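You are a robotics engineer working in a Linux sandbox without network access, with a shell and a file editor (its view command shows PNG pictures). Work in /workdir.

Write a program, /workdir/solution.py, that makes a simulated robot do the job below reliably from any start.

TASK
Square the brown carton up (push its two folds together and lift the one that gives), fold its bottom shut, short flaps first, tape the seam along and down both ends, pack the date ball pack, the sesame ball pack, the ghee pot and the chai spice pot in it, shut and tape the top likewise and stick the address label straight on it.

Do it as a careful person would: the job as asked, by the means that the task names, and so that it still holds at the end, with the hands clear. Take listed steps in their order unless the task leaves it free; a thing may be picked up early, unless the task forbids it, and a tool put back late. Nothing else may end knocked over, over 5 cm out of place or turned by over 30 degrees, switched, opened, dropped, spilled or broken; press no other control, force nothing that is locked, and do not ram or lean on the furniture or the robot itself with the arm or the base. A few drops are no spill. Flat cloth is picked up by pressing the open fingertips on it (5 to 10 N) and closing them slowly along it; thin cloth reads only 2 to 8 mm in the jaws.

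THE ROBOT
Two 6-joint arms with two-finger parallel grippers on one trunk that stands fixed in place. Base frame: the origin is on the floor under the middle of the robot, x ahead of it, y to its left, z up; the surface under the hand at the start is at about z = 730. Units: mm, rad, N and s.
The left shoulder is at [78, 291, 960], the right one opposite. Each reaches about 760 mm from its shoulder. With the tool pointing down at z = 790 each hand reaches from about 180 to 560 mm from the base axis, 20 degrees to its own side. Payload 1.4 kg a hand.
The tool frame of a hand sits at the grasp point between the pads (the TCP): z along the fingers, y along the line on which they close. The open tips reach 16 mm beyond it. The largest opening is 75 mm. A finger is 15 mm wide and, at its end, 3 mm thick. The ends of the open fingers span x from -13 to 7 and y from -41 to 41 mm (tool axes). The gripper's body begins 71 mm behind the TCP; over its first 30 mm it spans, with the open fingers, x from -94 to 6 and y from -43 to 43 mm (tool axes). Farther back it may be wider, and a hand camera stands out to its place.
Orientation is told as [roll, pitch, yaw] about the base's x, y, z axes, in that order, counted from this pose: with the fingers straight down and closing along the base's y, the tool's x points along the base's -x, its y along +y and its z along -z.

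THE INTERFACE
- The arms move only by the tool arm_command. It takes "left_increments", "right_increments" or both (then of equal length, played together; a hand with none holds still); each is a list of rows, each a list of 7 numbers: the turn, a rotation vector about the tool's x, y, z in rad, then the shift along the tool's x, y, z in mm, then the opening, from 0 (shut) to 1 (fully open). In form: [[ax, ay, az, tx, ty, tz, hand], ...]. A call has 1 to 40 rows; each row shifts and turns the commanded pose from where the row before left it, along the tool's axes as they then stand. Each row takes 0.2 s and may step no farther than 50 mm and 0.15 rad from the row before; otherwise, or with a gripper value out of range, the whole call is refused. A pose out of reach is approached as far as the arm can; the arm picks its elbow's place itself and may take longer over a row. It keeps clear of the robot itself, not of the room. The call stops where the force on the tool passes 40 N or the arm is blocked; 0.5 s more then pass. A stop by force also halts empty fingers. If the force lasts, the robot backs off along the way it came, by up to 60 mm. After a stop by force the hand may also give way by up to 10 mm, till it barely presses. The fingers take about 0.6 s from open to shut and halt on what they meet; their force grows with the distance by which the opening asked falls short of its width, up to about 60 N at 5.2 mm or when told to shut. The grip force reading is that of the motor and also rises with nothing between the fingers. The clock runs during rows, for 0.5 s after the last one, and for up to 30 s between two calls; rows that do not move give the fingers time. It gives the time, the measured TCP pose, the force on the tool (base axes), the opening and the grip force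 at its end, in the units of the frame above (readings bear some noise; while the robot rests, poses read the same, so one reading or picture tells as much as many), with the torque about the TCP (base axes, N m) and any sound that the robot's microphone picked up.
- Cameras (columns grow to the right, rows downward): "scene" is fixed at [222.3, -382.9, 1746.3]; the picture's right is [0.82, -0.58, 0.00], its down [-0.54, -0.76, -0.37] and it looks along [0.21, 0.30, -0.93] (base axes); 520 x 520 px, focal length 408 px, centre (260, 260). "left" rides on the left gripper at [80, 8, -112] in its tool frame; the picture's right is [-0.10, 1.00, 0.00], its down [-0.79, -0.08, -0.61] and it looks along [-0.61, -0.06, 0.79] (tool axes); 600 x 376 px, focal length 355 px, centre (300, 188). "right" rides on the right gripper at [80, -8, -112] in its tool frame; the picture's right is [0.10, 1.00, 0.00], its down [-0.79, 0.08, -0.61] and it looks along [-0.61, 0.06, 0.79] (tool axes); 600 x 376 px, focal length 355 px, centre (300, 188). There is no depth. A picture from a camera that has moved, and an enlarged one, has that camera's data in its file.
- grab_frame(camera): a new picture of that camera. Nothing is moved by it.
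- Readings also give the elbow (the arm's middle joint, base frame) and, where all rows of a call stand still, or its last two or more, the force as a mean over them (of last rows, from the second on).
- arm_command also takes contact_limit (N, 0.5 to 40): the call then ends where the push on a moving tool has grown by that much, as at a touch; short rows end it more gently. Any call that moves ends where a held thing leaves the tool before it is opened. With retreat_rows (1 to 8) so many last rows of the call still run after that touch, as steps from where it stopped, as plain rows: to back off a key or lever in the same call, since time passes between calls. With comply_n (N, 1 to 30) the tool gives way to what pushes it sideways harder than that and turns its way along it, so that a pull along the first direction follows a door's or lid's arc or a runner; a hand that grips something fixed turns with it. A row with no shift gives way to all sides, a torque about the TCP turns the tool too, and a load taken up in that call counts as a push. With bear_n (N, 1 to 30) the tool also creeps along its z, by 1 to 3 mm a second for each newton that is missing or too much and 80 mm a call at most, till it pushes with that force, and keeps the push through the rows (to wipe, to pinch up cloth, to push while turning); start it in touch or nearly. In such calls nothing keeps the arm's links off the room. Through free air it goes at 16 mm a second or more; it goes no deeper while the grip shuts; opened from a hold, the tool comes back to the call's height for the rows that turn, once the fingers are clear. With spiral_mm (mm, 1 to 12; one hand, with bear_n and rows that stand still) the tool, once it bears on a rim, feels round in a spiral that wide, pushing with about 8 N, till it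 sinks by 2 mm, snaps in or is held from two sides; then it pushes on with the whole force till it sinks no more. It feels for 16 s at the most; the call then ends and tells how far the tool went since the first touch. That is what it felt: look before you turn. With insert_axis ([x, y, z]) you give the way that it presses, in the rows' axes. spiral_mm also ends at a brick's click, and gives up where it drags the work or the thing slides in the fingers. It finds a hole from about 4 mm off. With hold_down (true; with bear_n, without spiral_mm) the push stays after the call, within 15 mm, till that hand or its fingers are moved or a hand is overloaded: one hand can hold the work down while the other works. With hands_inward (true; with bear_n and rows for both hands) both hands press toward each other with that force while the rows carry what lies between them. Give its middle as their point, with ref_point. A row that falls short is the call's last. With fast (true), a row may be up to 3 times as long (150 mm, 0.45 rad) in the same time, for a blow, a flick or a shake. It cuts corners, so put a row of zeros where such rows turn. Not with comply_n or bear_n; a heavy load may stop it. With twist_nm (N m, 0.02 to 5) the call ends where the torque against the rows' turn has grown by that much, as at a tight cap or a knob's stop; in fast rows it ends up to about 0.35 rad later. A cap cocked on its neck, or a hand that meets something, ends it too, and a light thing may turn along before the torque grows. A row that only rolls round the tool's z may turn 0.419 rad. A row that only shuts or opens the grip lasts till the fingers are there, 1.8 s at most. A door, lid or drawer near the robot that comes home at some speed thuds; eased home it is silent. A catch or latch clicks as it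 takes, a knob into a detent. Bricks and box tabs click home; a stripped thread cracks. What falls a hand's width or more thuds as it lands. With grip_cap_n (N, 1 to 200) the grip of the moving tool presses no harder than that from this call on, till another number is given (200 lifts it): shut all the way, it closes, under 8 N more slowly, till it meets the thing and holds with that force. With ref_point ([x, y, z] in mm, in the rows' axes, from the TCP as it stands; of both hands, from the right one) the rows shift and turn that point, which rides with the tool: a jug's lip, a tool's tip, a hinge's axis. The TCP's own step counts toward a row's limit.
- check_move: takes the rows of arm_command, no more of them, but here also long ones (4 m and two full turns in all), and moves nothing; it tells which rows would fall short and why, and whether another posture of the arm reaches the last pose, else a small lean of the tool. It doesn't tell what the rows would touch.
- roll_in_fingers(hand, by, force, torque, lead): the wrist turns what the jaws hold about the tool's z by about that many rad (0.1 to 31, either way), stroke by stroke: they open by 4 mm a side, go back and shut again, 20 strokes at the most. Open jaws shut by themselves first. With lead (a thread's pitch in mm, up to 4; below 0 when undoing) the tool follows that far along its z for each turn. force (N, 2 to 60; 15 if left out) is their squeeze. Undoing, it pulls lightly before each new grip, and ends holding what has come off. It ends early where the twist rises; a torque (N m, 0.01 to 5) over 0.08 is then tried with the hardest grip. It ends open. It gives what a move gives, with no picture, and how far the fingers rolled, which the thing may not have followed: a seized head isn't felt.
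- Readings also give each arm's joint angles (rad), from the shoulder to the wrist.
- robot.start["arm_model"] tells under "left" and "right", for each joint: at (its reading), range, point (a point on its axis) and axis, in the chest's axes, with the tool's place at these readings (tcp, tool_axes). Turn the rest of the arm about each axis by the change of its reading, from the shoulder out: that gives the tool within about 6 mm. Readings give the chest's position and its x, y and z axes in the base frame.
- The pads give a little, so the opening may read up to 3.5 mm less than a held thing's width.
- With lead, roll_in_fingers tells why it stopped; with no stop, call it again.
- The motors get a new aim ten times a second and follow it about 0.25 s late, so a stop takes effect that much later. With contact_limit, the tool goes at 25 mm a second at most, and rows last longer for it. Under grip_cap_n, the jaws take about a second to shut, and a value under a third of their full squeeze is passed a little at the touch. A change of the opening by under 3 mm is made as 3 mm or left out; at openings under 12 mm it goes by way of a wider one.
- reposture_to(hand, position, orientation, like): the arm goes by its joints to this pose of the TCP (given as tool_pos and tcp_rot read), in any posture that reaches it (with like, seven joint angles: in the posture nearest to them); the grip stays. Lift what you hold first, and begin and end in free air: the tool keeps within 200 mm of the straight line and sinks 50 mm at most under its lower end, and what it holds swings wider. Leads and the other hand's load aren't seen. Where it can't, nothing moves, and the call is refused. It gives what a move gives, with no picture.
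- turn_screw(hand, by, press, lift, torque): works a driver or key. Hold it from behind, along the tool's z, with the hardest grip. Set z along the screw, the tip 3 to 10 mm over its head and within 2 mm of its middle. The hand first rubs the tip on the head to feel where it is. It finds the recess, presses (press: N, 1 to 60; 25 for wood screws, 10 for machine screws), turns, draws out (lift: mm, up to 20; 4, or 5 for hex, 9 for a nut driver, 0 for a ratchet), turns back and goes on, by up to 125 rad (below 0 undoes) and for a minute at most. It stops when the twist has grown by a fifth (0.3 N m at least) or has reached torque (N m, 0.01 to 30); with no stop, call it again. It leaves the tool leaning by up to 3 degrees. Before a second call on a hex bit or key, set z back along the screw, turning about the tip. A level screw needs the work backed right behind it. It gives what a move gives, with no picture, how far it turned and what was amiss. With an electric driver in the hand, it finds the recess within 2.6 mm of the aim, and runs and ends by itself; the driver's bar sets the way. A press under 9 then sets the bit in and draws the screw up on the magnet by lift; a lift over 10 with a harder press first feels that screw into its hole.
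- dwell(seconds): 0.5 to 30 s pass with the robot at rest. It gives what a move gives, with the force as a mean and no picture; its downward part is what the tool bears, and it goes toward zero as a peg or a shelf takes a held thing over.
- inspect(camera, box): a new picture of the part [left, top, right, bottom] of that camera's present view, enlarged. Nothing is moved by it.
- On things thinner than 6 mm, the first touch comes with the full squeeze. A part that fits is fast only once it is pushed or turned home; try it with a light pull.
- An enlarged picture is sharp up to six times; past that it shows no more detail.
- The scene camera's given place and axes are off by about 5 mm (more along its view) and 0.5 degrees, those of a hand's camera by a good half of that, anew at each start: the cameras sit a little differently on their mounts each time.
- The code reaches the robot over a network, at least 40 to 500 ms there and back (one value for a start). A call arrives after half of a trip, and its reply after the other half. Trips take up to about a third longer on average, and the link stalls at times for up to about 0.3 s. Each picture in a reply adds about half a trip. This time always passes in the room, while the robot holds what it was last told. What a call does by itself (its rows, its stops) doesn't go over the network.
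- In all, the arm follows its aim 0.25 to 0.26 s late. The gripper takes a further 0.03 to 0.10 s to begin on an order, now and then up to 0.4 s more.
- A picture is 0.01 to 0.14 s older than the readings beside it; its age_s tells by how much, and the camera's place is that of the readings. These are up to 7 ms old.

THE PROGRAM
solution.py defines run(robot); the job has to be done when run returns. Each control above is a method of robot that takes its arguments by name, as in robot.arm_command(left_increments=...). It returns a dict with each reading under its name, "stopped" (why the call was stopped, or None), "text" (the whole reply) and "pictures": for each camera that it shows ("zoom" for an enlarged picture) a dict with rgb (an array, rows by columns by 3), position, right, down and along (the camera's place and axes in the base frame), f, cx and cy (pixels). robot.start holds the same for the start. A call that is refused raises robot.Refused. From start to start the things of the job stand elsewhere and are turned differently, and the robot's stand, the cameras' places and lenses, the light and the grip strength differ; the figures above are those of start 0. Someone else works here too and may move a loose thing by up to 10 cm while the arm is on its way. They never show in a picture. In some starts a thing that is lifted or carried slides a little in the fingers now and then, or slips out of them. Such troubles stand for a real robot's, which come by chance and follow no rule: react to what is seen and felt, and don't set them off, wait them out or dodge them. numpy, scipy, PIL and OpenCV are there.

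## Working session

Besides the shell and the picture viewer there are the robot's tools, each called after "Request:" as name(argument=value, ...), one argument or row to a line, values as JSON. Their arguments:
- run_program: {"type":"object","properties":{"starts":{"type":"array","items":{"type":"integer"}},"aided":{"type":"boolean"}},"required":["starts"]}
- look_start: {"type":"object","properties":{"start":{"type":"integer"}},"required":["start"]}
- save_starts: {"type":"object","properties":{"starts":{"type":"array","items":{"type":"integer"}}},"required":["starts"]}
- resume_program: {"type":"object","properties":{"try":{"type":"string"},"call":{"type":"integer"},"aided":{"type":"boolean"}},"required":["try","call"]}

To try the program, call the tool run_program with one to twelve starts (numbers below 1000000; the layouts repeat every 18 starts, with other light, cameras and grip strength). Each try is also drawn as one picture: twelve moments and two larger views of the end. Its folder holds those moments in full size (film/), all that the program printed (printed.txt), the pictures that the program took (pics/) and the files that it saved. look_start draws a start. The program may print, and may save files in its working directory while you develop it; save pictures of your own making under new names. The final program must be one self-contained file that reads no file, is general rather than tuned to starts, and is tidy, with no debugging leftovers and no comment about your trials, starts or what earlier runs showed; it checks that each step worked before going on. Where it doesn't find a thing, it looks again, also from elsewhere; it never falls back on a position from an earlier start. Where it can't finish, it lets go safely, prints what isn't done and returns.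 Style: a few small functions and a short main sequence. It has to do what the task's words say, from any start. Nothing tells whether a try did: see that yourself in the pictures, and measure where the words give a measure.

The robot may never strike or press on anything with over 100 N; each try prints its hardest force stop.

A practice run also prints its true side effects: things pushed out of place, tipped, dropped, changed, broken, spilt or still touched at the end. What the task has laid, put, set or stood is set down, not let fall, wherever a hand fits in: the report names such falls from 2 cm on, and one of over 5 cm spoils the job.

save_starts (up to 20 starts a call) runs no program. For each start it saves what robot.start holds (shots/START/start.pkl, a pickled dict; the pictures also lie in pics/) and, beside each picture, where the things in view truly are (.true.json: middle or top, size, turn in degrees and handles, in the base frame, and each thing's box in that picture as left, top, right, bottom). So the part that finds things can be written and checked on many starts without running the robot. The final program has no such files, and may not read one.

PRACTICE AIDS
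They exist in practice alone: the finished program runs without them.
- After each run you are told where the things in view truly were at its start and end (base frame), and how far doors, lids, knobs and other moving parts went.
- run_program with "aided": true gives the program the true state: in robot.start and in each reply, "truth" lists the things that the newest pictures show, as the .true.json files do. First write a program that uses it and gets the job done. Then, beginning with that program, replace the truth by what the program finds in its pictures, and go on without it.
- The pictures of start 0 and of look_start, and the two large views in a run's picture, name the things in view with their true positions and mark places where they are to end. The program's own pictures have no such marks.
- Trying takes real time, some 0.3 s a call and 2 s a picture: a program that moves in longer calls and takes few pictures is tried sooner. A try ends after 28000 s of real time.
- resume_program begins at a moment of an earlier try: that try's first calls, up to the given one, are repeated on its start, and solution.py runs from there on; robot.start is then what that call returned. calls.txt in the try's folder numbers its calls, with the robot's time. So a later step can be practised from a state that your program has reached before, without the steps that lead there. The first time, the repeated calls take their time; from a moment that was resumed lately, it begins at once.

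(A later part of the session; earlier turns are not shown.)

Request:
run_program(
  starts=[1008,1009,1010,1011,1012,1013,1014,1015,1016,1017,1018,1019],
  aided=false,
)

```text
start 1008: the program ran to its end; ended at 2097 s after 908 calls; force stops 0; side effects: none; picture: runs/123_start1008/film.png
truly, at the start (base frame, mm): brown carton middle [407.0, -113.0, 732.0], turned -91.0 degrees; date ball pack middle [558.0, 227.0, 761.0], turned -75.0 degrees; brown carton inside top [362.0, -112.0, 808.0], turned -91.0 degrees; sesame ball pack middle [476.0, 205.0, 761.0], turned -75.0 degrees; ghee pot middle [373.0, 224.0, 763.0], turned -75.0 degrees; chai spice pot middle [396.0, 137.0, 761.0], turned -75.0 degrees; address label middle [694.0, -15.0, 805.0], turned -72.0 degrees; brown carton front bottom flap middle [318.0, -112.0, 732.0], turned to 0.0 degrees (shut 90.0, open 0.0); brown carton left wall middle [408.0, -78.0, 738.0], turned to 2.0 degrees (shut 90.0, open 0.0); brown carton left bottom flap middle [323.0, -77.0, 738.0], turned to 0.0 degrees (shut 90.0, open 0.0); brown carton back wall middle [405.0, -263.0, 741.0], turned to 178.0 degrees (shut 90.0, open 0.0); brown carton back bottom flap middle [316.0, -262.0, 741.0], turned to 0.0 degrees (shut 90.0, open 0.0); brown carton front top flap middle [496.0, -115.0, 732.0], turned to 0.0 degrees (shut 90.0, open 0.0); brown carton left top flap middle [493.0, -79.0, 738.0], turned to 0.0 degrees (shut 90.0, open 0.0); brown carton right wall middle [404.0, -298.0, 734.0], turned to 2.0 degrees (shut 90.0, open 0.0); brown carton right bottom flap middle [319.0, -297.0, 734.0], turned to -0.0 degrees (shut 90.0, open 0.0)
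truly, at the end (base frame, mm): brown carton middle [502.0, -55.0, 782.0], turned -42.0 degrees; ghee pot middle [373.0, 224.0, 763.0], turned -75.0 degrees; chai spice pot middle [396.0, 137.0, 761.0], turned -75.0 degrees; address label middle [694.0, -15.0, 805.0], turned -72.0 degrees; order board middle [461.0, 201.0, 736.0], turned -75.0 degrees; brown carton left top flap middle [370.0, -39.0, 867.0], turned to 0.8 degrees (shut 90.0, open 0.0); brown carton front top flap middle [501.0, -55.0, 871.0], turned to 1.2 degrees (shut 90.0, open 0.0)
truly, parts that move: brown carton front bottom flap turns from 90 (shut) to 0 (open) degrees: 0 at the start, -3.5 to 90.5 on the way, 90 at the end; brown carton left wall turns from 90 (shut) to 0 (open) degrees: 2 at the start, 2 to 135 on the way, 87.4 at the end; brown carton left bottom flap turns from 90 (shut) to 0 (open) degrees: 0 at the start, 0 to 103.1 on the way, 89.7 at the end; brown carton back wall turns from 90 (shut) to 0 (open) degrees: 178 at the start, 45 to 178 on the way, 92.6 at the end; brown carton back bottom flap turns from 90 (shut) to 0 (open) degrees: 0 at the start, -1.9 to 90.3 on the way, 90 at the end; brown carton front top flap turns from 90 (shut) to 0 (open) degrees: 0 at the start, -0.3 to 7.8 on the way, 1.2 at the end; brown carton left top flap turns from 90 (shut) to 0 (open) degrees: 0 at the start, 0 to 4 on the way, 0.8 at the end; brown carton right wall turns from 90 (shut) to 0 (open) degrees: 2 at the start, 2 to 135 on the way, 87.4 at the end
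Trouble while trying to draw the packs clear of the flaps: a hand is held up
Trouble while trying to pack the ghee pot: the ghee pot is not in the fingers
Trouble while trying to pack the ghee pot: the ghee pot is not in the fingers
Trouble while trying to pack the ghee pot: the ghee pot is not in the fingers
Trouble while trying to pack the ghee pot: the ghee pot is not in the fingers
Trouble while trying to pack the ghee pot: the ghee pot does not stay in its place
Trouble while trying to pack the ghee pot: the ghee pot does not stay in its place
Not done: pack the ghee pot; pack the chai spice pot; fold the top shut; tape the top; put the tape gun back; stick the label on; get the label straight

start 1009: the program ran to its end; ended at 2443 s after 1231 calls; force stops 0; side effects: none; picture: runs/123_start1009/film.png
truly, at the start (base frame, mm): brown carton middle [327.0, -235.0, 732.0], turned -92.0 degrees; date ball pack middle [380.0, 35.0, 761.0], turned -148.0 degrees; brown carton inside top [282.0, -233.0, 808.0], turned -92.0 degrees; sesame ball pack middle [335.0, 106.0, 761.0], turned -148.0 degrees; ghee pot middle [322.0, 211.0, 763.0], turned -148.0 degrees; chai spice pot middle [246.0, 163.0, 761.0], turned -148.0 degrees; address label middle [587.0, -53.0, 805.0], turned -93.0 degrees; brown carton left wall middle [328.0, -199.0, 738.0], turned to 2.0 degrees (shut 90.0, open 0.0); brown carton left top flap middle [413.0, -202.0, 738.0], turned to 0.0 degrees (shut 90.0, open 0.0); brown carton front top flap middle [416.0, -238.0, 732.0], turned to 0.0 degrees (shut 90.0, open 0.0); order board middle [327.0, 119.0, 736.0], turned -148.0 degrees; brown carton left bottom flap middle [243.0, -196.0, 738.0], turned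 to 0.0 degrees (shut 90.0, open 0.0); brown carton front bottom flap middle [238.0, -231.0, 732.0], turned to 0.0 degrees (shut 90.0, open 0.0); brown carton back wall middle [322.0, -384.0, 741.0], turned to 178.0 degrees (shut 90.0, open 0.0); brown carton back top flap middle [410.0, -388.0, 741.0], turned to 0.0 degrees (shut 90.0, open 0.0); brown carton back bottom flap middle [233.0, -381.0, 741.0], turned to 0.0 degrees (shut 90.0, open 0.0)
truly, at the end (base frame, mm): brown carton middle [498.0, -105.0, 782.0], turned -50.0 degrees; address label middle [453.0, -130.0, 835.0], turned -139.0 degrees; order board middle [327.0, 119.0, 736.0], turned -148.0 degrees
truly, parts that move: brown carton left wall turns from 90 (shut) to 0 (open) degrees: 2 at the start, 2 to 135 on the way, 90.4 at the end; brown carton left top flap turns from 90 (shut) to 0 (open) degrees: 0 at the start, 0 to 107.2 on the way, 89.8 at the end; brown carton front top flap turns from 90 (shut) to 0 (open) degrees: 0 at the start, 0 to 90.3 on the way, 90.1 at the end; brown carton left bottom flap turns from 90 (shut) to 0 (open) degrees: 0 at the start, 0 to 105.1 on the way, 89.7 at the end; brown carton front bottom flap turns from 90 (shut) to 0 (open) degrees: 0 at the start, -3.1 to 90.6 on the way, 90 at the end; brown carton back wall turns from 90 (shut) to 0 (open) degrees: 178 at the start, 45 to 178 on the way, 89.6 at the end; brown carton back top flap turns from 90 (shut) to 0 (open) degrees: 0 at the start, -0.3 to 90.4 on the way, 89.8 at the end; brown carton back bottom flap turns from 90 (shut) to 0 (open) degrees: 0 at the start, -2.6 to 90.3 on the way, 90 at the end
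Trouble while trying to pack the chai spice pot: the chai spice pot has slipped from the fingers
Trouble while trying to tape the top: the tape is not heard to run
The carton is packed, taped and labelled.

start 1010: the program ran to its end; ended at 2206 s after 1109 calls; force stops 0; side effects: none; picture: runs/123_start1010/film.png
truly, at the start (base frame, mm): brown carton middle [380.0, -145.0, 732.0], turned -90.0 degrees; date ball pack middle [314.0, 105.0, 761.0], turned 176.0 degrees; brown carton inside top [335.0, -145.0, 808.0], turned -90.0 degrees; sesame ball pack middle [319.0, 190.0, 761.0], turned 176.0 degrees; ghee pot middle [370.0, 282.0, 763.0], turned 176.0 degrees; chai spice pot middle [280.0, 288.0, 761.0], turned 176.0 degrees; address label middle [594.0, -20.0, 805.0], turned -90.0 degrees; order board middle [320.0, 205.0, 736.0], turned 176.0 degrees; brown carton left bottom flap middle [295.0, -110.0, 738.0], turned to 0.0 degrees (shut 90.0, open 0.0); brown carton front bottom flap middle [291.0, -145.0, 732.0], turned to 0.0 degrees (shut 90.0, open 0.0); brown carton left wall middle [380.0, -110.0, 738.0], turned to 2.0 degrees (shut 90.0, open 0.0); brown carton left top flap middle [465.0, -110.0, 738.0], turned to 0.0 degrees (shut 90.0, open 0.0); brown carton front top flap middle [469.0, -145.0, 732.0], turned to 0.0 degrees (shut 90.0, open 0.0); brown carton back bottom flap middle [291.0, -295.0, 741.0], turned to 0.0 degrees (shut 90.0, open 0.0); brown carton back wall middle [380.0, -295.0, 741.0], turned to 178.0 degrees (shut 90.0, open 0.0); brown carton back top flap middle [469.0, -295.0, 741.0], turned to 0.0 degrees (shut 90.0, open 0.0)
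truly, at the end (base frame, mm): brown carton middle [514.0, -90.0, 782.0], turned -45.0 degrees; address label middle [480.0, -119.0, 835.0], turned -135.0 degrees; order board middle [320.0, 205.0, 736.0], turned 176.0 degrees; brown carton left wall middle [380.0, -66.0, 782.0], turned to 90.2 degrees (shut 90.0, open 0.0)
truly, parts that move: brown carton left bottom flap turns from 90 (shut) to 0 (open) degrees: 0 at the start, 0 to 104.5 on the way, 89.7 at the end; brown carton front bottom flap turns from 90 (shut) to 0 (open) degrees: 0 at the start, -2.6 to 90.7 on the way, 90 at the end; brown carton left wall turns from 90 (shut) to 0 (open) degrees: 2 at the start, 2 to 135 on the way, 90.2 at the end; brown carton left top flap turns from 90 (shut) to 0 (open) degrees: 0 at the start, 0 to 102.6 on the way, 89.7 at the end; brown carton front top flap turns from 90 (shut) to 0 (open) degrees: 0 at the start, 0 to 90.3 on the way, 90 at the end; brown carton back bottom flap turns from 90 (shut) to 0 (open) degrees: 0 at the start, -1.4 to 90.3 on the way, 90 at the end; brown carton back wall turns from 90 (shut) to 0 (open) degrees: 178 at the start, 45 to 178 on the way, 89.8 at the end; brown carton back top flap turns from 90 (shut) to 0 (open) degrees: 0 at the start, -1 to 90.3 on the way, 89.7 at the end
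The carton is packed, taped and labelled.

start 1011: the program ran to its end; ended at 2180 s after 1192 calls; force stops 0; side effects: none; picture: runs/123_start1011/film.png
truly, at the start (base frame, mm): brown carton middle [362.0, -220.0, 732.0], turned -112.0 degrees; date ball pack middle [320.0, 30.0, 761.0], turned -167.0 degrees; brown carton inside top [321.0, -204.0, 808.0], turned -112.0 degrees; sesame ball pack middle [301.0, 113.0, 761.0], turned -167.0 degrees; ghee pot middle [324.0, 216.0, 763.0], turned -167.0 degrees; chai spice pot middle [236.0, 196.0, 761.0], turned -167.0 degrees; address label middle [545.0, -45.0, 805.0], turned -102.0 degrees; brown carton left wall middle [375.0, -188.0, 738.0], turned to 2.0 degrees (shut 90.0, open 0.0); brown carton left bottom flap middle [297.0, -156.0, 738.0], turned to 0.0 degrees (shut 90.0, open 0.0); brown carton front bottom flap middle [280.0, -187.0, 732.0], turned to 0.0 degrees (shut 90.0, open 0.0); brown carton left top flap middle [454.0, -219.0, 738.0], turned to 0.0 degrees (shut 90.0, open 0.0); brown carton front top flap middle [445.0, -253.0, 732.0], turned to 0.0 degrees (shut 90.0, open 0.0); brown carton back wall middle [306.0, -359.0, 741.0], turned to 178.0 degrees (shut 90.0, open 0.0); order board middle [297.0, 128.0, 736.0], turned -167.0 degrees; brown carton back bottom flap middle [224.0, -326.0, 741.0], turned to 0.0 degrees (shut 90.0, open 0.0); brown carton back top flap middle [389.0, -393.0, 741.0], turned to 0.0 degrees (shut 90.0, open 0.0)
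truly, at the end (base frame, mm): brown carton middle [491.0, -144.0, 782.0], turned -53.0 degrees; address label middle [453.0, -169.0, 835.0], turned -143.0 degrees; order board middle [297.0, 128.0, 736.0], turned -167.0 degrees
truly, parts that move: brown carton left wall turns from 90 (shut) to 0 (open) degrees: 2 at the start, 2 to 135 on the way, 87.4 at the end; brown carton left bottom flap turns from 90 (shut) to 0 (open) degrees: 0 at the start, 0 to 107.8 on the way, 89.7 at the end; brown carton front bottom flap turns from 90 (shut) to 0 (open) degrees: 0 at the start, -3.2 to 90.4 on the way, 90 at the end; brown carton left top flap turns from 90 (shut) to 0 (open) degrees: 0 at the start, 0 to 97.9 on the way, 89.7 at the end; brown carton front top flap turns from 90 (shut) to 0 (open) degrees: 0 at the start, -2.3 to 90.2 on the way, 90 at the end; brown carton back wall turns from 90 (shut) to 0 (open) degrees: 178 at the start, 45 to 178 on the way, 92.6 at the end; brown carton back bottom flap turns from 90 (shut) to 0 (open) degrees: 0 at the start, -5.7 to 90.3 on the way, 90 at the end; brown carton back top flap turns from 90 (shut) to 0 (open) degrees: 0 at the start, -1.6 to 90.4 on the way, 89.8 at the end
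The carton is packed, taped and labelled.

start 1012: the program ran to its end; ended at 2236 s after 1160 calls; force stops 0; side effects: none; picture: runs/123_start1012/film.png
truly, at the start (base frame, mm): brown carton middle [423.0, -140.0, 732.0], turned -67.0 degrees; date ball pack middle [316.0, 215.0, 761.0], turned 68.0 degrees; brown carton inside top [382.0, -158.0, 808.0], turned -67.0 degrees; sesame ball pack middle [395.0, 184.0, 761.0], turned 68.0 degrees; ghee pot middle [466.0, 106.0, 763.0], turned 68.0 degrees; chai spice pot middle [500.0, 190.0, 761.0], turned 68.0 degrees; address label middle [636.0, -29.0, 805.0], turned -90.0 degrees; brown carton left bottom flap middle [331.0, -141.0, 738.0], turned to 0.0 degrees (shut 90.0, open 0.0); brown carton front bottom flap middle [342.0, -175.0, 732.0], turned to 0.0 degrees (shut 90.0, open 0.0); order board middle [409.0, 178.0, 736.0], turned 68.0 degrees; brown carton left wall middle [409.0, -108.0, 738.0], turned to 2.0 degrees (shut 90.0, open 0.0); brown carton back bottom flap middle [401.0, -313.0, 741.0], turned to 0.0 degrees (shut 90.0, open 0.0); brown carton left top flap middle [487.0, -74.0, 738.0], turned to 0.0 degrees (shut 90.0, open 0.0); brown carton back wall middle [483.0, -277.0, 741.0], turned to 178.0 degrees (shut 90.0, open 0.0); brown carton front top flap middle [505.0, -105.0, 732.0], turned to 0.0 degrees (shut 90.0, open 0.0); brown carton back top flap middle [564.0, -242.0, 741.0], turned to 0.0 degrees (shut 90.0, open 0.0)
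truly, at the end (base frame, mm): brown carton middle [506.0, -64.0, 782.0], turned -44.0 degrees; address label middle [473.0, -96.0, 835.0], turned -133.0 degrees; order board middle [409.0, 178.0, 736.0], turned 68.0 degrees; brown carton left wall middle [374.0, -44.0, 782.0], turned to 87.5 degrees (shut 90.0, open 0.0); brown carton left top flap middle [403.0, -69.0, 829.0], turned to 89.8 degrees (shut 90.0, open 0.0)
truly, parts that move: brown carton left bottom flap turns from 90 (shut) to 0 (open) degrees: 0 at the start, 0 to 103.9 on the way, 89.7 at the end; brown carton front bottom flap turns from 90 (shut) to 0 (open) degrees: 0 at the start, -3.1 to 90.6 on the way, 90 at the end; brown carton left wall turns from 90 (shut) to 0 (open) degrees: 2 at the start, 2 to 135 on the way, 87.5 at the end; brown carton back bottom flap turns from 90 (shut) to 0 (open) degrees: 0 at the start, -2.5 to 90.3 on the way, 90 at the end; brown carton left top flap turns from 90 (shut) to 0 (open) degrees: 0 at the start, -1.5 to 97.9 on the way, 89.8 at the end; brown carton back wall turns from 90 (shut) to 0 (open) degrees: 178 at the start, 45 to 178 on the way, 92.5 at the end; brown carton front top flap turns from 90 (shut) to 0 (open) degrees: 0 at the start, -0.1 to 90.3 on the way, 90.1 at the end; brown carton back top flap turns from 90 (shut) to 0 (open) degrees: 0 at the start, -1.1 to 90.5 on the way, 89.9 at the end
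Trouble while trying to lay the tape gun ready: the tape gun has slipped from the fingers
The carton is packed, taped and labelled.

start 1013: the program ran to its end; ended at 2011 s after 1079 calls; force stops 0; side effects: none; picture: runs/123_start1013/film.png
truly, at the start (base frame, mm): brown carton middle [472.0, -166.0, 732.0], turned -95.0 degrees; date ball pack middle [667.0, 158.0, 761.0], turned -115.0 degrees; brown carton inside top [427.0, -162.0, 808.0], turned -95.0 degrees; sesame ball pack middle [590.0, 194.0, 761.0], turned -115.0 degrees; ghee pot middle [523.0, 275.0, 763.0], turned -115.0 degrees; chai spice pot middle [485.0, 194.0, 761.0], turned -115.0 degrees; address label middle [744.0, -22.0, 805.0], turned -88.0 degrees; brown carton left bottom flap middle [390.0, -123.0, 738.0], turned to 0.0 degrees (shut 90.0, open 0.0); brown carton front bottom flap middle [383.0, -158.0, 732.0], turned to 0.0 degrees (shut 90.0, open 0.0); order board middle [576.0, 200.0, 736.0], turned -115.0 degrees; brown carton back bottom flap middle [369.0, -307.0, 741.0], turned to 0.0 degrees (shut 90.0, open 0.0); brown carton left wall middle [475.0, -131.0, 738.0], turned to 2.0 degrees (shut 90.0, open 0.0); brown carton back wall middle [458.0, -316.0, 741.0], turned to 178.0 degrees (shut 90.0, open 0.0); brown carton left top flap middle [560.0, -139.0, 738.0], turned to 0.0 degrees (shut 90.0, open 0.0); brown carton front top flap middle [560.0, -175.0, 732.0], turned to 0.0 degrees (shut 90.0, open 0.0); brown carton back top flap middle [546.0, -324.0, 741.0], turned to 0.0 degrees (shut 90.0, open 0.0)
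truly, at the end (base frame, mm): brown carton middle [502.0, -61.0, 782.0], turned -46.0 degrees; address label middle [461.0, -85.0, 835.0], turned -137.0 degrees; order board middle [576.0, 200.0, 736.0], turned -115.0 degrees; brown carton left wall middle [369.0, -33.0, 782.0], turned to 90.3 degrees (shut 90.0, open 0.0); brown carton left top flap middle [395.0, -61.0, 829.0], turned to 89.8 degrees (shut 90.0, open 0.0)
truly, parts that move: brown carton left bottom flap turns from 90 (shut) to 0 (open) degrees: 0 at the start, 0 to 104.9 on the way, 89.7 at the end; brown carton front bottom flap turns from 90 (shut) to 0 (open) degrees: 0 at the start, -3.5 to 90.6 on the way, 90 at the end; brown carton back bottom flap turns from 90 (shut) to 0 (open) degrees: 0 at the start, -1.7 to 90.3 on the way, 90 at the end; brown carton left wall turns from 90 (shut) to 0 (open) degrees: 2 at the start, 2 to 135 on the way, 90.3 at the end; brown carton back wall turns from 90 (shut) to 0 (open) degrees: 178 at the start, 45 to 178 on the way, 89.7 at the end; brown carton left top flap turns from 90 (shut) to 0 (open) degrees: 0 at the start, 0 to 105.6 on the way, 89.8 at the end; brown carton front top flap turns from 90 (shut) to 0 (open) degrees: 0 at the start, -0.8 to 90.3 on the way, 90.1 at the end; brown carton back top flap turns from 90 (shut) to 0 (open) degrees: 0 at the start, -1.5 to 90.3 on the way, 89.8 at the end
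The carton is packed, taped and labelled.

start 1014: the program ran to its end; ended at 2029 s after 1136 calls; force stops 0; side effects: none; picture: runs/123_start1014/film.png
truly, at the start (base frame, mm): brown carton middle [350.0, -172.0, 732.0], turned -81.0 degrees; date ball pack middle [455.0, 229.0, 761.0], turned -12.0 degrees; brown carton inside top [306.0, -179.0, 808.0], turned -81.0 degrees; sesame ball pack middle [437.0, 146.0, 761.0], turned -12.0 degrees; ghee pot middle [373.0, 62.0, 763.0], turned -12.0 degrees; chai spice pot middle [462.0, 43.0, 761.0], turned -12.0 degrees; address label middle [635.0, -10.0, 805.0], turned -70.0 degrees; brown carton left wall middle [344.0, -137.0, 738.0], turned to 2.0 degrees (shut 90.0, open 0.0); order board middle [434.0, 131.0, 736.0], turned -12.0 degrees; brown carton left top flap middle [428.0, -123.0, 738.0], turned to 0.0 degrees (shut 90.0, open 0.0); brown carton left bottom flap middle [261.0, -151.0, 738.0], turned to 0.0 degrees (shut 90.0, open 0.0); brown carton front top flap middle [438.0, -157.0, 732.0], turned to 0.0 degrees (shut 90.0, open 0.0); brown carton front bottom flap middle [262.0, -187.0, 732.0], turned to 0.0 degrees (shut 90.0, open 0.0); brown carton back wall middle [375.0, -320.0, 741.0], turned to 178.0 degrees (shut 90.0, open 0.0); brown carton back top flap middle [462.0, -305.0, 741.0], turned to 0.0 degrees (shut 90.0, open 0.0); brown carton back bottom flap middle [287.0, -334.0, 741.0], turned to 0.0 degrees (shut 90.0, open 0.0)
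truly, at the end (base frame, mm): brown carton middle [497.0, -147.0, 782.0], turned -56.0 degrees; address label middle [452.0, -170.0, 835.0], turned -147.0 degrees; order board middle [434.0, 131.0, 736.0], turned -12.0 degrees
truly, parts that move: brown carton left wall turns from 90 (shut) to 0 (open) degrees: 2 at the start, 2 to 135 on the way, 90.5 at the end; brown carton left top flap turns from 90 (shut) to 0 (open) degrees: 0 at the start, 0 to 104 on the way, 89.8 at the end; brown carton left bottom flap turns from 90 (shut) to 0 (open) degrees: 0 at the start, 0 to 107.1 on the way, 89.7 at the end; brown carton front top flap turns from 90 (shut) to 0 (open) degrees: 0 at the start, -2.8 to 90.3 on the way, 90.2 at the end; brown carton front bottom flap turns from 90 (shut) to 0 (open) degrees: 0 at the start, -3.7 to 90.8 on the way, 90 at the end; brown carton back wall turns from 90 (shut) to 0 (open) degrees: 178 at the start, 45 to 178 on the way, 89.5 at the end; brown carton back top flap turns from 90 (shut) to 0 (open) degrees: 0 at the start, -1.3 to 90.3 on the way, 89.9 at the end; brown carton back bottom flap turns from 90 (shut) to 0 (open) degrees: 0 at the start, -2.3 to 90.3 on the way, 90 at the end
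The carton is packed, taped and labelled.

start 1015: the program ran to its end; ended at 2397 s after 1113 calls; force stops 0; side effects: none; picture: runs/123_start1015/film.png
truly, at the start (base frame, mm): brown carton middle [392.0, -111.0, 732.0], turned -111.0 degrees; date ball pack middle [320.0, 127.0, 761.0], turned 161.0 degrees; brown carton inside top [350.0, -95.0, 808.0], turned -111.0 degrees; sesame ball pack middle [347.0, 208.0, 761.0], turned 161.0 degrees; ghee pot middle [421.0, 283.0, 763.0], turned 161.0 degrees; chai spice pot middle [335.0, 312.0, 761.0], turned 161.0 degrees; address label middle [632.0, 49.0, 805.0], turned -104.0 degrees; order board middle [352.0, 222.0, 736.0], turned 161.0 degrees; brown carton left bottom flap middle [325.0, -48.0, 738.0], turned to 0.0 degrees (shut 90.0, open 0.0); brown carton front bottom flap middle [309.0, -80.0, 732.0], turned to 0.0 degrees (shut 90.0, open 0.0); brown carton left wall middle [404.0, -78.0, 738.0], turned to 2.0 degrees (shut 90.0, open 0.0); brown carton back bottom flap middle [255.0, -220.0, 741.0], turned to 0.0 degrees (shut 90.0, open 0.0); brown carton back wall middle [339.0, -251.0, 741.0], turned to 178.0 degrees (shut 90.0, open 0.0); brown carton left top flap middle [484.0, -108.0, 738.0], turned to 0.0 degrees (shut 90.0, open 0.0); brown carton front top flap middle [475.0, -143.0, 732.0], turned to 0.0 degrees (shut 90.0, open 0.0); brown carton back top flap middle [422.0, -283.0, 741.0], turned to 0.0 degrees (shut 90.0, open 0.0)
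truly, at the end (base frame, mm): brown carton middle [490.0, -42.0, 782.0], turned -44.0 degrees; address label middle [452.0, -73.0, 835.0], turned -133.0 degrees; order board middle [352.0, 222.0, 736.0], turned 161.0 degrees; brown carton left wall middle [358.0, -21.0, 782.0], turned to 87.5 degrees (shut 90.0, open 0.0); brown carton left top flap middle [387.0, -47.0, 829.0], turned to 89.8 degrees (shut 90.0, open 0.0); brown carton front top flap middle [463.0, -69.0, 833.0], turned to 90.1 degrees (shut 90.0, open 0.0)
truly, parts that move: brown carton left bottom flap turns from 90 (shut) to 0 (open) degrees: 0 at the start, 0 to 106.7 on the way, 89.7 at the end; brown carton front bottom flap turns from 90 (shut) to 0 (open) degrees: 0 at the start, -2.9 to 90.7 on the way, 90 at the end; brown carton left wall turns from 90 (shut) to 0 (open) degrees: 2 at the start, 2 to 135 on the way, 87.5 at the end; brown carton back bottom flap turns from 90 (shut) to 0 (open) degrees: 0 at the start, -2.5 to 90.3 on the way, 90 at the end; brown carton back wall turns from 90 (shut) to 0 (open) degrees: 178 at the start, 45 to 178 on the way, 92.5 at the end; brown carton left top flap turns from 90 (shut) to 0 (open) degrees: 0 at the start, 0 to 97.8 on the way, 89.8 at the end; brown carton front top flap turns from 90 (shut) to 0 (open) degrees: 0 at the start, -1.1 to 90.3 on the way, 90.1 at the end; brown carton back top flap turns from 90 (shut) to 0 (open) degrees: 0 at the start, -0.3 to 90.6 on the way, 89.8 at the end
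The carton is packed, taped and labelled.

start 1016: the program ran to its end; ended at 1962 s after 1042 calls; force stops 0; side effects: none; picture: runs/123_start1016/film.png
truly, at the start (base frame, mm): brown carton middle [397.0, -88.0, 732.0], turned -104.0 degrees; date ball pack middle [422.0, 142.0, 761.0], turned -153.0 degrees; brown carton inside top [354.0, -77.0, 808.0], turned -104.0 degrees; sesame ball pack middle [383.0, 217.0, 761.0], turned -153.0 degrees; ghee pot middle [380.0, 322.0, 763.0], turned -153.0 degrees; chai spice pot middle [300.0, 281.0, 761.0], turned -153.0 degrees; address label middle [612.0, 22.0, 805.0], turned -66.0 degrees; brown carton left bottom flap middle [323.0, -33.0, 738.0], turned to 0.0 degrees (shut 90.0, open 0.0); brown carton front bottom flap middle [311.0, -66.0, 732.0], turned to 0.0 degrees (shut 90.0, open 0.0); order board middle [376.0, 231.0, 736.0], turned -153.0 degrees; brown carton left wall middle [405.0, -54.0, 738.0], turned to 2.0 degrees (shut 90.0, open 0.0); brown carton back bottom flap middle [274.0, -211.0, 741.0], turned to 0.0 degrees (shut 90.0, open 0.0); brown carton back wall middle [360.0, -233.0, 741.0], turned to 178.0 degrees (shut 90.0, open 0.0); brown carton left top flap middle [488.0, -75.0, 738.0], turned to 0.0 degrees (shut 90.0, open 0.0); brown carton front top flap middle [483.0, -110.0, 732.0], turned to 0.0 degrees (shut 90.0, open 0.0); brown carton back top flap middle [446.0, -255.0, 741.0], turned to 0.0 degrees (shut 90.0, open 0.0)
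truly, at the end (base frame, mm): brown carton middle [493.0, -39.0, 782.0], turned -42.0 degrees; address label middle [458.0, -67.0, 835.0], turned -132.0 degrees; order board middle [376.0, 231.0, 736.0], turned -153.0 degrees; brown carton left wall middle [361.0, -22.0, 782.0], turned to 87.4 degrees (shut 90.0, open 0.0); brown carton left top flap middle [390.0, -47.0, 829.0], turned to 89.8 degrees (shut 90.0, open 0.0); brown carton front top flap middle [467.0, -67.0, 833.0], turned to 90.1 degrees (shut 90.0, open 0.0)
truly, parts that move: brown carton left bottom flap turns from 90 (shut) to 0 (open) degrees: 0 at the start, 0 to 106.5 on the way, 89.7 at the end; brown carton front bottom flap turns from 90 (shut) to 0 (open) degrees: 0 at the start, -4.1 to 90.7 on the way, 90 at the end; brown carton left wall turns from 90 (shut) to 0 (open) degrees: 2 at the start, 2 to 135 on the way, 87.4 at the end; brown carton back bottom flap turns from 90 (shut) to 0 (open) degrees: 0 at the start, -2.8 to 90.3 on the way, 90 at the end; brown carton back wall turns from 90 (shut) to 0 (open) degrees: 178 at the start, 45 to 178 on the way, 92.6 at the end; brown carton left top flap turns from 90 (shut) to 0 (open) degrees: 0 at the start, 0 to 97.8 on the way, 89.8 at the end; brown carton front top flap turns from 90 (shut) to 0 (open) degrees: 0 at the start, 0 to 90.3 on the way, 90.1 at the end; brown carton back top flap turns from 90 (shut) to 0 (open) degrees: 0 at the start, -0.9 to 90.3 on the way, 89.8 at the end
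The carton is packed, taped and labelled.

start 1017: the program ran to its end; ended at 2085 s after 1060 calls; force stops 0; side effects: none; picture: runs/123_start1017/film.png
truly, at the start (base frame, mm): brown carton middle [411.0, -243.0, 732.0], turned -75.0 degrees; date ball pack middle [329.0, 112.0, 761.0], turned 102.0 degrees; brown carton inside top [368.0, -255.0, 808.0], turned -75.0 degrees; sesame ball pack middle [412.0, 130.0, 761.0], turned 102.0 degrees; ghee pot middle [515.0, 107.0, 763.0], turned 102.0 degrees; chai spice pot middle [495.0, 195.0, 761.0], turned 102.0 degrees; address label middle [679.0, -27.0, 805.0], turned -90.0 degrees; brown carton left bottom flap middle [320.0, -232.0, 738.0], turned to 0.0 degrees (shut 90.0, open 0.0); brown carton left wall middle [402.0, -209.0, 738.0], turned to 2.0 degrees (shut 90.0, open 0.0); brown carton front bottom flap middle [325.0, -266.0, 732.0], turned to 0.0 degrees (shut 90.0, open 0.0); brown carton left top flap middle [484.0, -187.0, 738.0], turned to 0.0 degrees (shut 90.0, open 0.0); brown carton front top flap middle [497.0, -220.0, 732.0], turned to 0.0 degrees (shut 90.0, open 0.0); brown carton back bottom flap middle [365.0, -411.0, 741.0], turned to 0.0 degrees (shut 90.0, open 0.0); brown carton back wall middle [450.0, -388.0, 741.0], turned to 178.0 degrees (shut 90.0, open 0.0); brown carton back top flap middle [536.0, -365.0, 741.0], turned to 0.0 degrees (shut 90.0, open 0.0); order board middle [427.0, 134.0, 736.0], turned 102.0 degrees
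truly, at the end (base frame, mm): brown carton middle [506.0, -43.0, 782.0], turned -43.0 degrees; address label middle [470.0, -71.0, 835.0], turned -132.0 degrees; order board middle [427.0, 134.0, 736.0], turned 102.0 degrees; brown carton left wall middle [374.0, -24.0, 782.0], turned to 87.4 degrees (shut 90.0, open 0.0); brown carton left top flap middle [403.0, -49.0, 829.0], turned to 89.8 degrees (shut 90.0, open 0.0)
truly, parts that move: brown carton left bottom flap turns from 90 (shut) to 0 (open) degrees: 0 at the start, 0 to 105.1 on the way, 89.7 at the end; brown carton left wall turns from 90 (shut) to 0 (open) degrees: 2 at the start, 2 to 135 on the way, 87.4 at the end; brown carton front bottom flap turns from 90 (shut) to 0 (open) degrees: 0 at the start, -3.3 to 90.6 on the way, 90 at the end; brown carton left top flap turns from 90 (shut) to 0 (open) degrees: 0 at the start, 0 to 97.9 on the way, 89.8 at the end; brown carton front top flap turns from 90 (shut) to 0 (open) degrees: 0 at the start, -0.6 to 90.3 on the way, 90.1 at the end; brown carton back bottom flap turns from 90 (shut) to 0 (open) degrees: 0 at the start, -2.8 to 90.3 on the way, 90 at the end; brown carton back wall turns from 90 (shut) to 0 (open) degrees: 178 at the start, 45 to 178 on the way, 92.6 at the end; brown carton back top flap turns from 90 (shut) to 0 (open) degrees: 0 at the start, -1.3 to 90.4 on the way, 89.8 at the end
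The carton is packed, taped and labelled.

start 1018: the program ran to its end; ended at 2391 s after 1076 calls; force stops 0; side effects: none; picture: runs/123_start1018/film.png
truly, at the start (base frame, mm): date ball pack middle [610.0, 225.0, 761.0], turned -105.0 degrees; brown carton inside top [385.0, -95.0, 808.0], turned -90.0 degrees; sesame ball pack middle [527.0, 247.0, 761.0], turned -105.0 degrees; ghee pot middle [448.0, 315.0, 763.0], turned -105.0 degrees; chai spice pot middle [424.0, 229.0, 761.0], turned -105.0 degrees; address label middle [644.0, 30.0, 805.0], turned -90.0 degrees; brown carton left bottom flap middle [345.0, -60.0, 738.0], turned to 0.0 degrees (shut 90.0, open 0.0); brown carton front bottom flap middle [341.0, -95.0, 732.0], turned to 0.0 degrees (shut 90.0, open 0.0); brown carton left wall middle [430.0, -60.0, 738.0], turned to 2.0 degrees (shut 90.0, open 0.0); brown carton back bottom flap middle [341.0, -245.0, 741.0], turned to 0.0 degrees (shut 90.0, open 0.0); brown carton left top flap middle [515.0, -60.0, 738.0], turned to 0.0 degrees (shut 90.0, open 0.0); brown carton back wall middle [430.0, -245.0, 741.0], turned to 178.0 degrees (shut 90.0, open 0.0); brown carton front top flap middle [519.0, -95.0, 732.0], turned to 0.0 degrees (shut 90.0, open 0.0); brown carton back top flap middle [519.0, -245.0, 741.0], turned to 0.0 degrees (shut 90.0, open 0.0); order board middle [513.0, 251.0, 736.0], turned -105.0 degrees
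truly, at the end (base frame, mm): brown carton middle [497.0, -49.0, 782.0], turned -46.0 degrees; address label middle [452.0, -75.0, 835.0], turned -138.0 degrees; order board middle [513.0, 251.0, 736.0], turned -105.0 degrees; brown carton left wall middle [364.0, -21.0, 782.0], turned to 90.2 degrees (shut 90.0, open 0.0); brown carton left top flap middle [390.0, -49.0, 829.0], turned to 89.8 degrees (shut 90.0, open 0.0)
truly, parts that move: brown carton left bottom flap turns from 90 (shut) to 0 (open) degrees: 0 at the start, 0 to 112.7 on the way, 89.7 at the end; brown carton front bottom flap turns from 90 (shut) to 0 (open) degrees: 0 at the start, -2.8 to 90.6 on the way, 90 at the end; brown carton left wall turns from 90 (shut) to 0 (open) degrees: 2 at the start, 2 to 135 on the way, 90.2 at the end; brown carton back bottom flap turns from 90 (shut) to 0 (open) degrees: 0 at the start, -2.4 to 90.3 on the way, 90 at the end; brown carton left top flap turns from 90 (shut) to 0 (open) degrees: 0 at the start, 0 to 100.7 on the way, 89.8 at the end; brown carton back wall turns from 90 (shut) to 0 (open) degrees: 178 at the start, 45 to 178 on the way, 89.8 at the end; brown carton front top flap turns from 90 (shut) to 0 (open) degrees: 0 at the start, -1.2 to 90.3 on the way, 90.1 at the end; brown carton back top flap turns from 90 (shut) to 0 (open) degrees: 0 at the start, -1.3 to 90.3 on the way, 89.8 at the end
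The carton is packed, taped and labelled.

start 1019: the program ran to its end; ended at 2033 s after 1098 calls; force stops 0; side effects: none; picture: runs/123_start1019/film.png
truly, at the start (base frame, mm): brown carton middle [407.0, -137.0, 732.0], turned -106.0 degrees; date ball pack middle [251.0, 169.0, 761.0], turned 71.0 degrees; brown carton inside top [364.0, -124.0, 808.0], turned -106.0 degrees; sesame ball pack middle [331.0, 141.0, 761.0], turned 71.0 degrees; ghee pot middle [406.0, 67.0, 763.0], turned 71.0 degrees; chai spice pot middle [435.0, 152.0, 761.0], turned 71.0 degrees; address label middle [587.0, -12.0, 805.0], turned -69.0 degrees; brown carton front bottom flap middle [322.0, -112.0, 732.0], turned to 0.0 degrees (shut 90.0, open 0.0); brown carton left bottom flap middle [335.0, -80.0, 738.0], turned to 0.0 degrees (shut 90.0, open 0.0); brown carton back bottom flap middle [281.0, -257.0, 741.0], turned to 0.0 degrees (shut 90.0, open 0.0); order board middle [345.0, 136.0, 736.0], turned 71.0 degrees; brown carton left wall middle [417.0, -103.0, 738.0], turned to 2.0 degrees (shut 90.0, open 0.0); brown carton back wall middle [366.0, -281.0, 741.0], turned to 178.0 degrees (shut 90.0, open 0.0); brown carton right bottom flap middle [275.0, -292.0, 734.0], turned to -0.0 degrees (shut 90.0, open 0.0); brown carton right wall middle [357.0, -315.0, 734.0], turned to 2.0 degrees (shut 90.0, open 0.0); brown carton left top flap middle [498.0, -126.0, 738.0], turned to 0.0 degrees (shut 90.0, open 0.0)
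truly, at the end (base frame, mm): brown carton middle [502.0, -85.0, 782.0], turned -50.0 degrees; address label middle [462.0, -108.0, 835.0], turned -139.0 degrees; order board middle [345.0, 136.0, 736.0], turned 71.0 degrees; brown carton left wall middle [371.0, -47.0, 782.0], turned to 90.4 degrees (shut 90.0, open 0.0); brown carton left top flap middle [395.0, -77.0, 829.0], turned to 89.8 degrees (shut 90.0, open 0.0)
truly, parts that move: brown carton front bottom flap turns from 90 (shut) to 0 (open) degrees: 0 at the start, -0.4 to 90.6 on the way, 90 at the end; brown carton left bottom flap turns from 90 (shut) to 0 (open) degrees: 0 at the start, 0 to 105.2 on the way, 89.7 at the end; brown carton back bottom flap turns from 90 (shut) to 0 (open) degrees: 0 at the start, -0.6 to 90.3 on the way, 90 at the end; brown carton left wall turns from 90 (shut) to 0 (open) degrees: 2 at the start, 2 to 135 on the way, 90.4 at the end; brown carton back wall turns from 90 (shut) to 0 (open) degrees: 178 at the start, 45 to 178 on the way, 89.6 at the end; brown carton right bottom flap turns from 90 (shut) to 0 (open) degrees: -0 at the start, -0 to 163.6 on the way, 89.7 at the end; brown carton right wall turns from 90 (shut) to 0 (open) degrees: 2 at the start, 2 to 135 on the way, 90.4 at the end; brown carton left top flap turns from 90 (shut) to 0 (open) degrees: 0 at the start, 0 to 101.9 on the way, 89.8 at the end
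The carton is packed, taped and labelled.
```

```bash
cd /workdir; cmp solution.py final_v2.py && echo same; ls runs/123_start1008 runs/123_start1008/film; ls runs/123_start1008/pics | tail -60 | tr '\n' ' '; cat src/e_look.py
```

```text
same
runs/123_start1008:
calls.txt
film
film.png
pics
printed.txt
solution.py

runs/123_start1008/film:
00_0s.png
01_56s.png
02_127s.png
03_192s.png
04_300s.png
05_491s.png
06_757s.png
07_985s.png
08_1217s.png
09_1421s.png
10_1751s.png
11_2097s.png
901_zoom.json 901_zoom.png 905_zoom.json 905_zoom.png 906_left.json 906_left.png 908_zoom.json 908_zoom.png 909_zoom.json 909_zoom.png 914_zoom.json 914_zoom.png 915_left.json 915_left.png 919_zoom.json 919_zoom.png 920_zoom.json 920_zoom.png 924_zoom.json 924_zoom.png 925_left.json 925_left.png 928_zoom.json 928_zoom.png 929_zoom.json 929_zoom.png 934_zoom.json 934_zoom.png 938_zoom.json 938_zoom.png 939_left.json 939_left.png 941_zoom.json 941_zoom.png 942_zoom.json 942_zoom.png 947_zoom.json 947_zoom.png 948_left.json 948_left.png 951_zoom.json 951_zoom.png 952_zoom.json 952_zoom.png 957_zoom.json 957_zoom.png 958_left.json 958_left.png 960_zoom.json 960_zoom.png 961_zoom.json 961_zoom.png 965_zoom.json 965_zoom.png 966_left.json 966_left.png 968_zoom.json 968_zoom.png 969_zoom.json 969_zoom.png 

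# ---------------------------------------------------------------- looking

def viewpoints(bot, arm, marks, normals, count):
    """Poses as unlike each other as can be, from which the hand's camera sees some of the marks."""
    rng = np.random.default_rng(bot.tries)
    p, R = rng.uniform((220, -600, 850), (560, 350, 1060), (24000, 3)), rng.choice(TURNS, 24000)
    at, axes = arm.camera(p - R @ arm.point, R)
    rays = marks - at[:, None]
    x, y, z = np.moveaxis(rays @ axes, -1, 0)
    seen = (abs(x) < .7 * z) & (-.42 * z < y) & (y < abs(x) * .5 - .2 * z) & (z < 620) & (dot(unit(rays), normals) < -.5)
    good = (seen.sum(1) >= 5) & (arm.margin(p, R) > .15)
    good[good] = arm.slack(R[good], p[good], bot.boxes(), others=bot.other(arm) + [0, 0, 0, 25]) > 30
    if not good.any():
        raise Failed(f'the {arm.hand} camera cannot be brought to see')
    p, R, seen = p[good], R[good], seen[good]
    traits = np.column_stack([solve(arm.side, p - R @ arm.point, R) * [2, 2, 2, 1, 1, .6], seen @ marks / seen.sum(1)[:, None] / 300])
    chosen = [seen.sum(1).argmax()]
    while len(chosen) < count:
        chosen.append((cdist(traits, traits[chosen]).min(1) * np.minimum(seen.sum(1), 12) ** .3).argmax())
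    tour = [chosen.pop(0)]
    while chosen:
        tour.append(chosen.pop(cdist(traits[tour[-1:], :6], traits[chosen, :6]).argmin()))
    return zip(p[tour], R[tour])


def glance(bot, shapes, arms, reach, turn):
    """Fit the shapes that a thing may have, the likeliest first, to new pictures, with the arms where they are. True if it is found."""
    name = shapes[0].name
    covered = [] if 'carton' in name else [b for other in {'leaflet', 'label', 'carton'} & set(bot.things) - {name} for b in bot.things[other].boxes()]
    bot.views = [bot.scene_view(np.vstack([shape.corners() for shape in shapes]), np.max(reach) + 15, covered), *map(bot.hand_view, arms)]
    fits = [(*fit(bot.views, shape, reach, turn or shape.turn), shape) for shape in shapes]
    pose, score, sure, shape = max(fits, key=lambda found: found[1] * (1.06 if found is fits[0] else 1))
    if norm(pose[:3] - shape.centre) > 25:
        unmoved = fit(bot.views, shape, 14, min(shape.turn, 6))
        if unmoved[1] > .8 * score and unmoved[2] > sure:
            pose, score, sure = unmoved
        elif arms and sure < 1.25:
            return False
    shown = bot.views[0].sample(bot.views[0].free, shape.corners(pose)[None]).mean()
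    if sure <= 1 or shape.mass and not arms and shown < .6:
        return False
    shape.pose, bot.things[name] = pose, shape
    return True


def locate(bot, *shapes, arms=(), reach=110, turn=None):
    """Find a thing near where it was; else with the arms out of the way; else with a hand's camera, further off."""
    thing, wide = shapes[0], np.maximum(reach, 190)
    if glance(bot, shapes, arms, reach, turn):
        return bot.things[thing.name]
    bot.park()
    if glance(bot, shapes, (), wide, turn):
        return bot.things[thing.name]
    arm = bot.left if thing.centre[1] > -100 else bot.right
    marks = thing.centre + np.column_stack([*grid(*[np.linspace(-100, 100, 5)] * 2), np.zeros(25)])
    for p, R in viewpoints(bot, arm, marks, EZ, 5):
        bot.travel(arm, p, R, 1)
        if glance(bot, shapes, [arm], wide, turn):
            return bot.things[thing.name]
    raise Failed(f'the {thing.name} is not to be seen')


def approach(bot, thing, plan):
    """Bring the hands to the start of a plan, made anew whenever the thing turns out to have been moved."""
    confirmed = False
    for tries in range(4):
        plans, before = plan(), thing.pose
        bot.start(plans)
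        there = glance(bot, [thing], plans, 110, None) or confirmed
        if not there:
            bot.park()
            locate(bot, thing)
        turn = Rz((thing.pose[3] - before[3] + 90) % 180 - 90)
        confirmed = norm(thing.centre - before[:3]) < 15 and turn[0, 0] > .99
        for way in itertools.chain(*plans.values()):
            way['p'], way['R'] = thing.centre + turn @ (way['p'] - before[:3]), turn @ way['R']
        within_reach = all(arm.margin(way['p'], way['R']) > .02 for arm, ways in plans.items() for way in ways)
        if there and confirmed and (within_reach or tries > 1):
            bot.move({arm: ways[:1] for arm, ways in plans.items()})
            return plans
    raise Failed(f'the {thing.name} does not stay in its place')


def read_flaps(bot, kind, *angles):
    """Look at which of these angles the two upper flaps of a kind stand; in doubt, at the one that is expected."""
    bot.park()
    carton = locate(bot, bot.carton)

    def score(flap, angle):
        judges = (Judge(bot.views, [plate_face(carton.plate(*flap, a))], carton.plates({flap: a}), carton.pose, 3)
                  for a in range(angle - 5, angle + 5, 3))
        return max((judge.evidence(carton.pose[None]) - .06).sum() for judge in judges) + (2 + bot.tries) * (angle == carton.angles[flap])
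    for flap in (1, kind, 1), (1, kind, -1):
        carton.angles[flap] = max(angles, key=functools.partial(score, flap))
    return {side: carton.angles[1, kind, side] for side in (1, -1)}


# ---------------------------------------------------------------- calibration

def lens_rays(view, pixels):
    return np.concatenate([(pixels - view.middle) / view.f, np.ones_like(pixels[..., :1])], -1)


class Print:
    """A printed flat face as the scene camera saw it, to be found again by the hands' cameras."""

    def __init__(self, view, corners):
        self.view, self.centre, self.corners = view, corners.mean(0), corners
        a, b = corners[0] - corners[3], corners[0] - corners[1]
        self.normal = unit(np.cross(a, b))
        self.normal *= np.sign(self.normal @ (view.position - self.centre))
        pitch = min(max(norm(a), norm(b)) / 220, 1)
        x, y = np.meshgrid(*(np.arange(-norm(side) / 2 - 90, norm(side) / 2 + 90, pitch) for side in (a, b)))
        self.points = self.centre + x[..., None] * unit(a) + y[..., None] * unit(b)
        inside = (abs(x) < norm(a) / 2 - 6 * pitch) & (abs(y) < norm(b) / 2 - 6 * pitch)
        self.image, free = self.flatten(view)
        mask = cv2.erode(free, np.ones((21, 21))) * inside
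        self.keys = cv2.SIFT_create().detectAndCompute(self.image, mask)
        corners = cv2.goodFeaturesToTrack(self.image, 80, .02, 14, mask=mask)
        self.spots = np.zeros((0, 2), int) if corners is None else corners[:, 0].astype(int)

    def flatten(self, view):
        return view.sample(cv2.cvtColor(view.picture['rgb'], cv2.COLOR_RGB2GRAY), self.points), view.sample(view.free, self.points)

    def match(self, view):
        """Rays of the scene camera and of this view to the same spots of the print; None if it is not in view."""
        image, free = self.flatten(view)
        keys = cv2.SIFT_create().detectAndCompute(image, free)
        if min(len(keys[0]), len(self.keys[0])) < 8:
            return None
        pairs = np.float32([(self.keys[0][a.queryIdx].pt, keys[0][a.trainIdx].pt) for a, b in
                            cv2.BFMatcher().knnMatch(self.keys[1], keys[1], 2) if a.distance < .85 * b.distance])
        warp, agree = cv2.findHomography(pairs[:, 0], pairs[:, 1], cv2.RANSAC, 3) if len(pairs) >= 8 else (None, None)
        if warp is None or agree.sum() < 7:
            return None
        pixels = cv2.warpPerspective(np.float32(view.project(self.points)), warp, image.shape[::-1], borderValue=(-9, -9),
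                                     flags=cv2.INTER_LINEAR | cv2.WARP_INVERSE_MAP)
        image = cv2.remap(cv2.cvtColor(view.picture['rgb'], cv2.COLOR_RGB2GRAY), pixels, None, cv2.INTER_CUBIC)
        mine, its = (blur(np.log(np.float32(i) + 8), 1.3) - blur(np.log(np.float32(i) + 8), 5) for i in (self.image, image))
        pairs = []
        for x, y in self.spots:
            alike = cv2.matchTemplate(its[y - 19:y + 20, x - 19:x + 20], mine[y - 13:y + 14, x - 13:x + 14], cv2.TM_CCOEFF_NORMED)
            _, best, _, (i, j) = cv2.minMaxLoc(alike)
            if best > .8 and 0 < i < 12 and 0 < j < 12:
                dx, dy = ((c - a) / (4 * b - 2 * a - 2 * c + 1e-9) for a, b, c in (alike[j, i - 1:i + 2], alike[j - 1:j + 2, i]))
                at = (x + i - 6 + dx, y + j - 6 + dy)
                pairs.append((self.view.project(self.points[y, x]), [cv2.getRectSubPix(c, (1, 1), at)[0, 0] for c in cv2.split(pixels)]))
        pairs = np.float32(pairs)
        agree = cv2.findHomography(pairs[:, 0], pairs[:, 1], cv2.RANSAC, 1)[1] if len(pairs) >= 10 else None
        if agree is None or agree.sum() < 10:
            return None
        pairs = pairs[agree[:, 0] > 0]
        pairs = pairs[np.linspace(0, len(pairs) - 1, 12).astype(int)]
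        return lens_rays(self.view, pairs[:, 0]), lens_rays(view, pairs[:, 1])


ARM_SPREAD = np.r_[[.05] * 6, [12] * 3, [.017] * 2, [3] * 3, [.007] * 3]
SCENE_SPREAD = np.r_[[6] * 3, [.01] * 3]
LEAFLET_SPREAD = 15, .03, .005


def adjust(bot, prints, matches):
    """Fit the errors of both arms and of the scene camera to the matches. Returns the typical miss in pixels."""
    spread = np.r_[SCENE_SPREAD, ARM_SPREAD, ARM_SPREAD, LEAFLET_SPREAD]

    def misses(x):
        bot.scene_error, bot.left.errors, bot.right.errors, sheet = np.split(x * spread, (6, 23, 40))
        eye, axes = bot.scene_camera(bot.scene)
        centres, normals = np.array([(p.centre, p.normal) for p in prints]).transpose(1, 0, 2)
        centres[0] += sheet[0] * EX
        normals[0] = rot([0, sheet[2], sheet[1]]) @ normals[0]
        found = []
        for arm in bot.arms:
            q, k, far, near = map(np.array, zip(*matches[arm]))
            rays = far @ axes.T
            points = eye + rays * (dot(centres[k] - eye, normals[k])[:, None] / dot(rays, normals[k, None]))[..., None]
            at, turn = arm.camera(*arm.tool(q))
            local = (points - at[:, None]) @ turn
            found.append(355 * (local / local[..., 2:] - near)[..., :2].reshape(len(q), -1))
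        return np.sqrt((np.vstack(found) ** 2).mean(1, keepdims=True)), np.vstack(found)

    x = np.zeros(len(spread))
    for doubt in (60, 15, 4, 1.5, 1.5):
        weights = .5 / (1 + (misses(x)[0] / doubt) ** 2)
        x = least_squares(lambda x: np.append(weights * misses(x)[1], x), x, max_nfev=4).x
    return np.median(misses(x)[0])


def calibrate(bot):
    """Show the leaflet, the label and the packs to the hands' cameras, and work out where the hands truly are."""
    tops = [bot.things[name].corners()[-4:] for name in ('leaflet', 'label', *GOODS[:2])]
    prints = [Print(bot.scene_view(corners, 30), corners) for corners in tops]
    marks = [(p.centre + a * (p.corners[0] - p.corners[3]) + b * (p.corners[0] - p.corners[1]), p.normal) for p in prints
             for a in np.linspace(-.36, .36, 5) for b in (np.linspace(-.36, .33, 4) if p is prints[0] else [0])]
    matches = {arm: [] for arm in bot.arms}
    for arm in bot.arms:
        arm.grip = 0
        for p, R in viewpoints(bot, arm, *map(np.array, zip(*marks)), 14):
            bot.travel(arm, p, R)
            view = bot.hand_view(arm)
            matches[arm] += [(arm.q, k, *rays) for k, rays in enumerate(p.match(view) for p in prints) if rays]
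        bot.park(arm)
    if min(map(len, matches.values())) < 6 or adjust(bot, prints, matches) > 2:
        raise Failed('the cameras do not agree')
    for arm in bot.arms:
        arm.goal = arm.pose()


GOODS = 'date ball pack', 'sesame ball pack', 'ghee pot', 'chai spice pot'


def survey(bot):
    """Find everything roughly, calibrate on it, and then find it closely."""
    bot.room.update(low=box((600, 0, 780), (760, 1400, 90)), high=box((760, -330, 870), (400, 560, 280)))
    bot.park()
    for thing in (leaflet(), address_label(), ball_pack(GOODS[0], 'purple'), ball_pack(GOODS[1], 'orange')):
        locate(bot, thing, reach=(300, 500))
    del bot.room['high']
    bot.room['low'] = box((600, 0, 760), (800, 1400, 60))
    calibrate(bot)
    for thing in bot.things.values():
        locate(bot, thing, reach=28, turn=5)
    packs = np.mean([bot.things[name].centre[:2] for name in GOODS[:2]], 0)
    for thing, near, reach in ((flat_carton(), (420, -230), 190), (tape_gun(), (420, -550), 190), (order_board(), packs, 110),
                               (pot(GOODS[2], 'cream', 42, .07), packs, 230), (pot(GOODS[3], 'green', 38, .04), packs, 230)):
        thing.pose[:2] = near
        locate(bot, thing, reach=reach)
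    del bot.room['low']
    bot.gun_home = bot.things['tape gun'].pose
```

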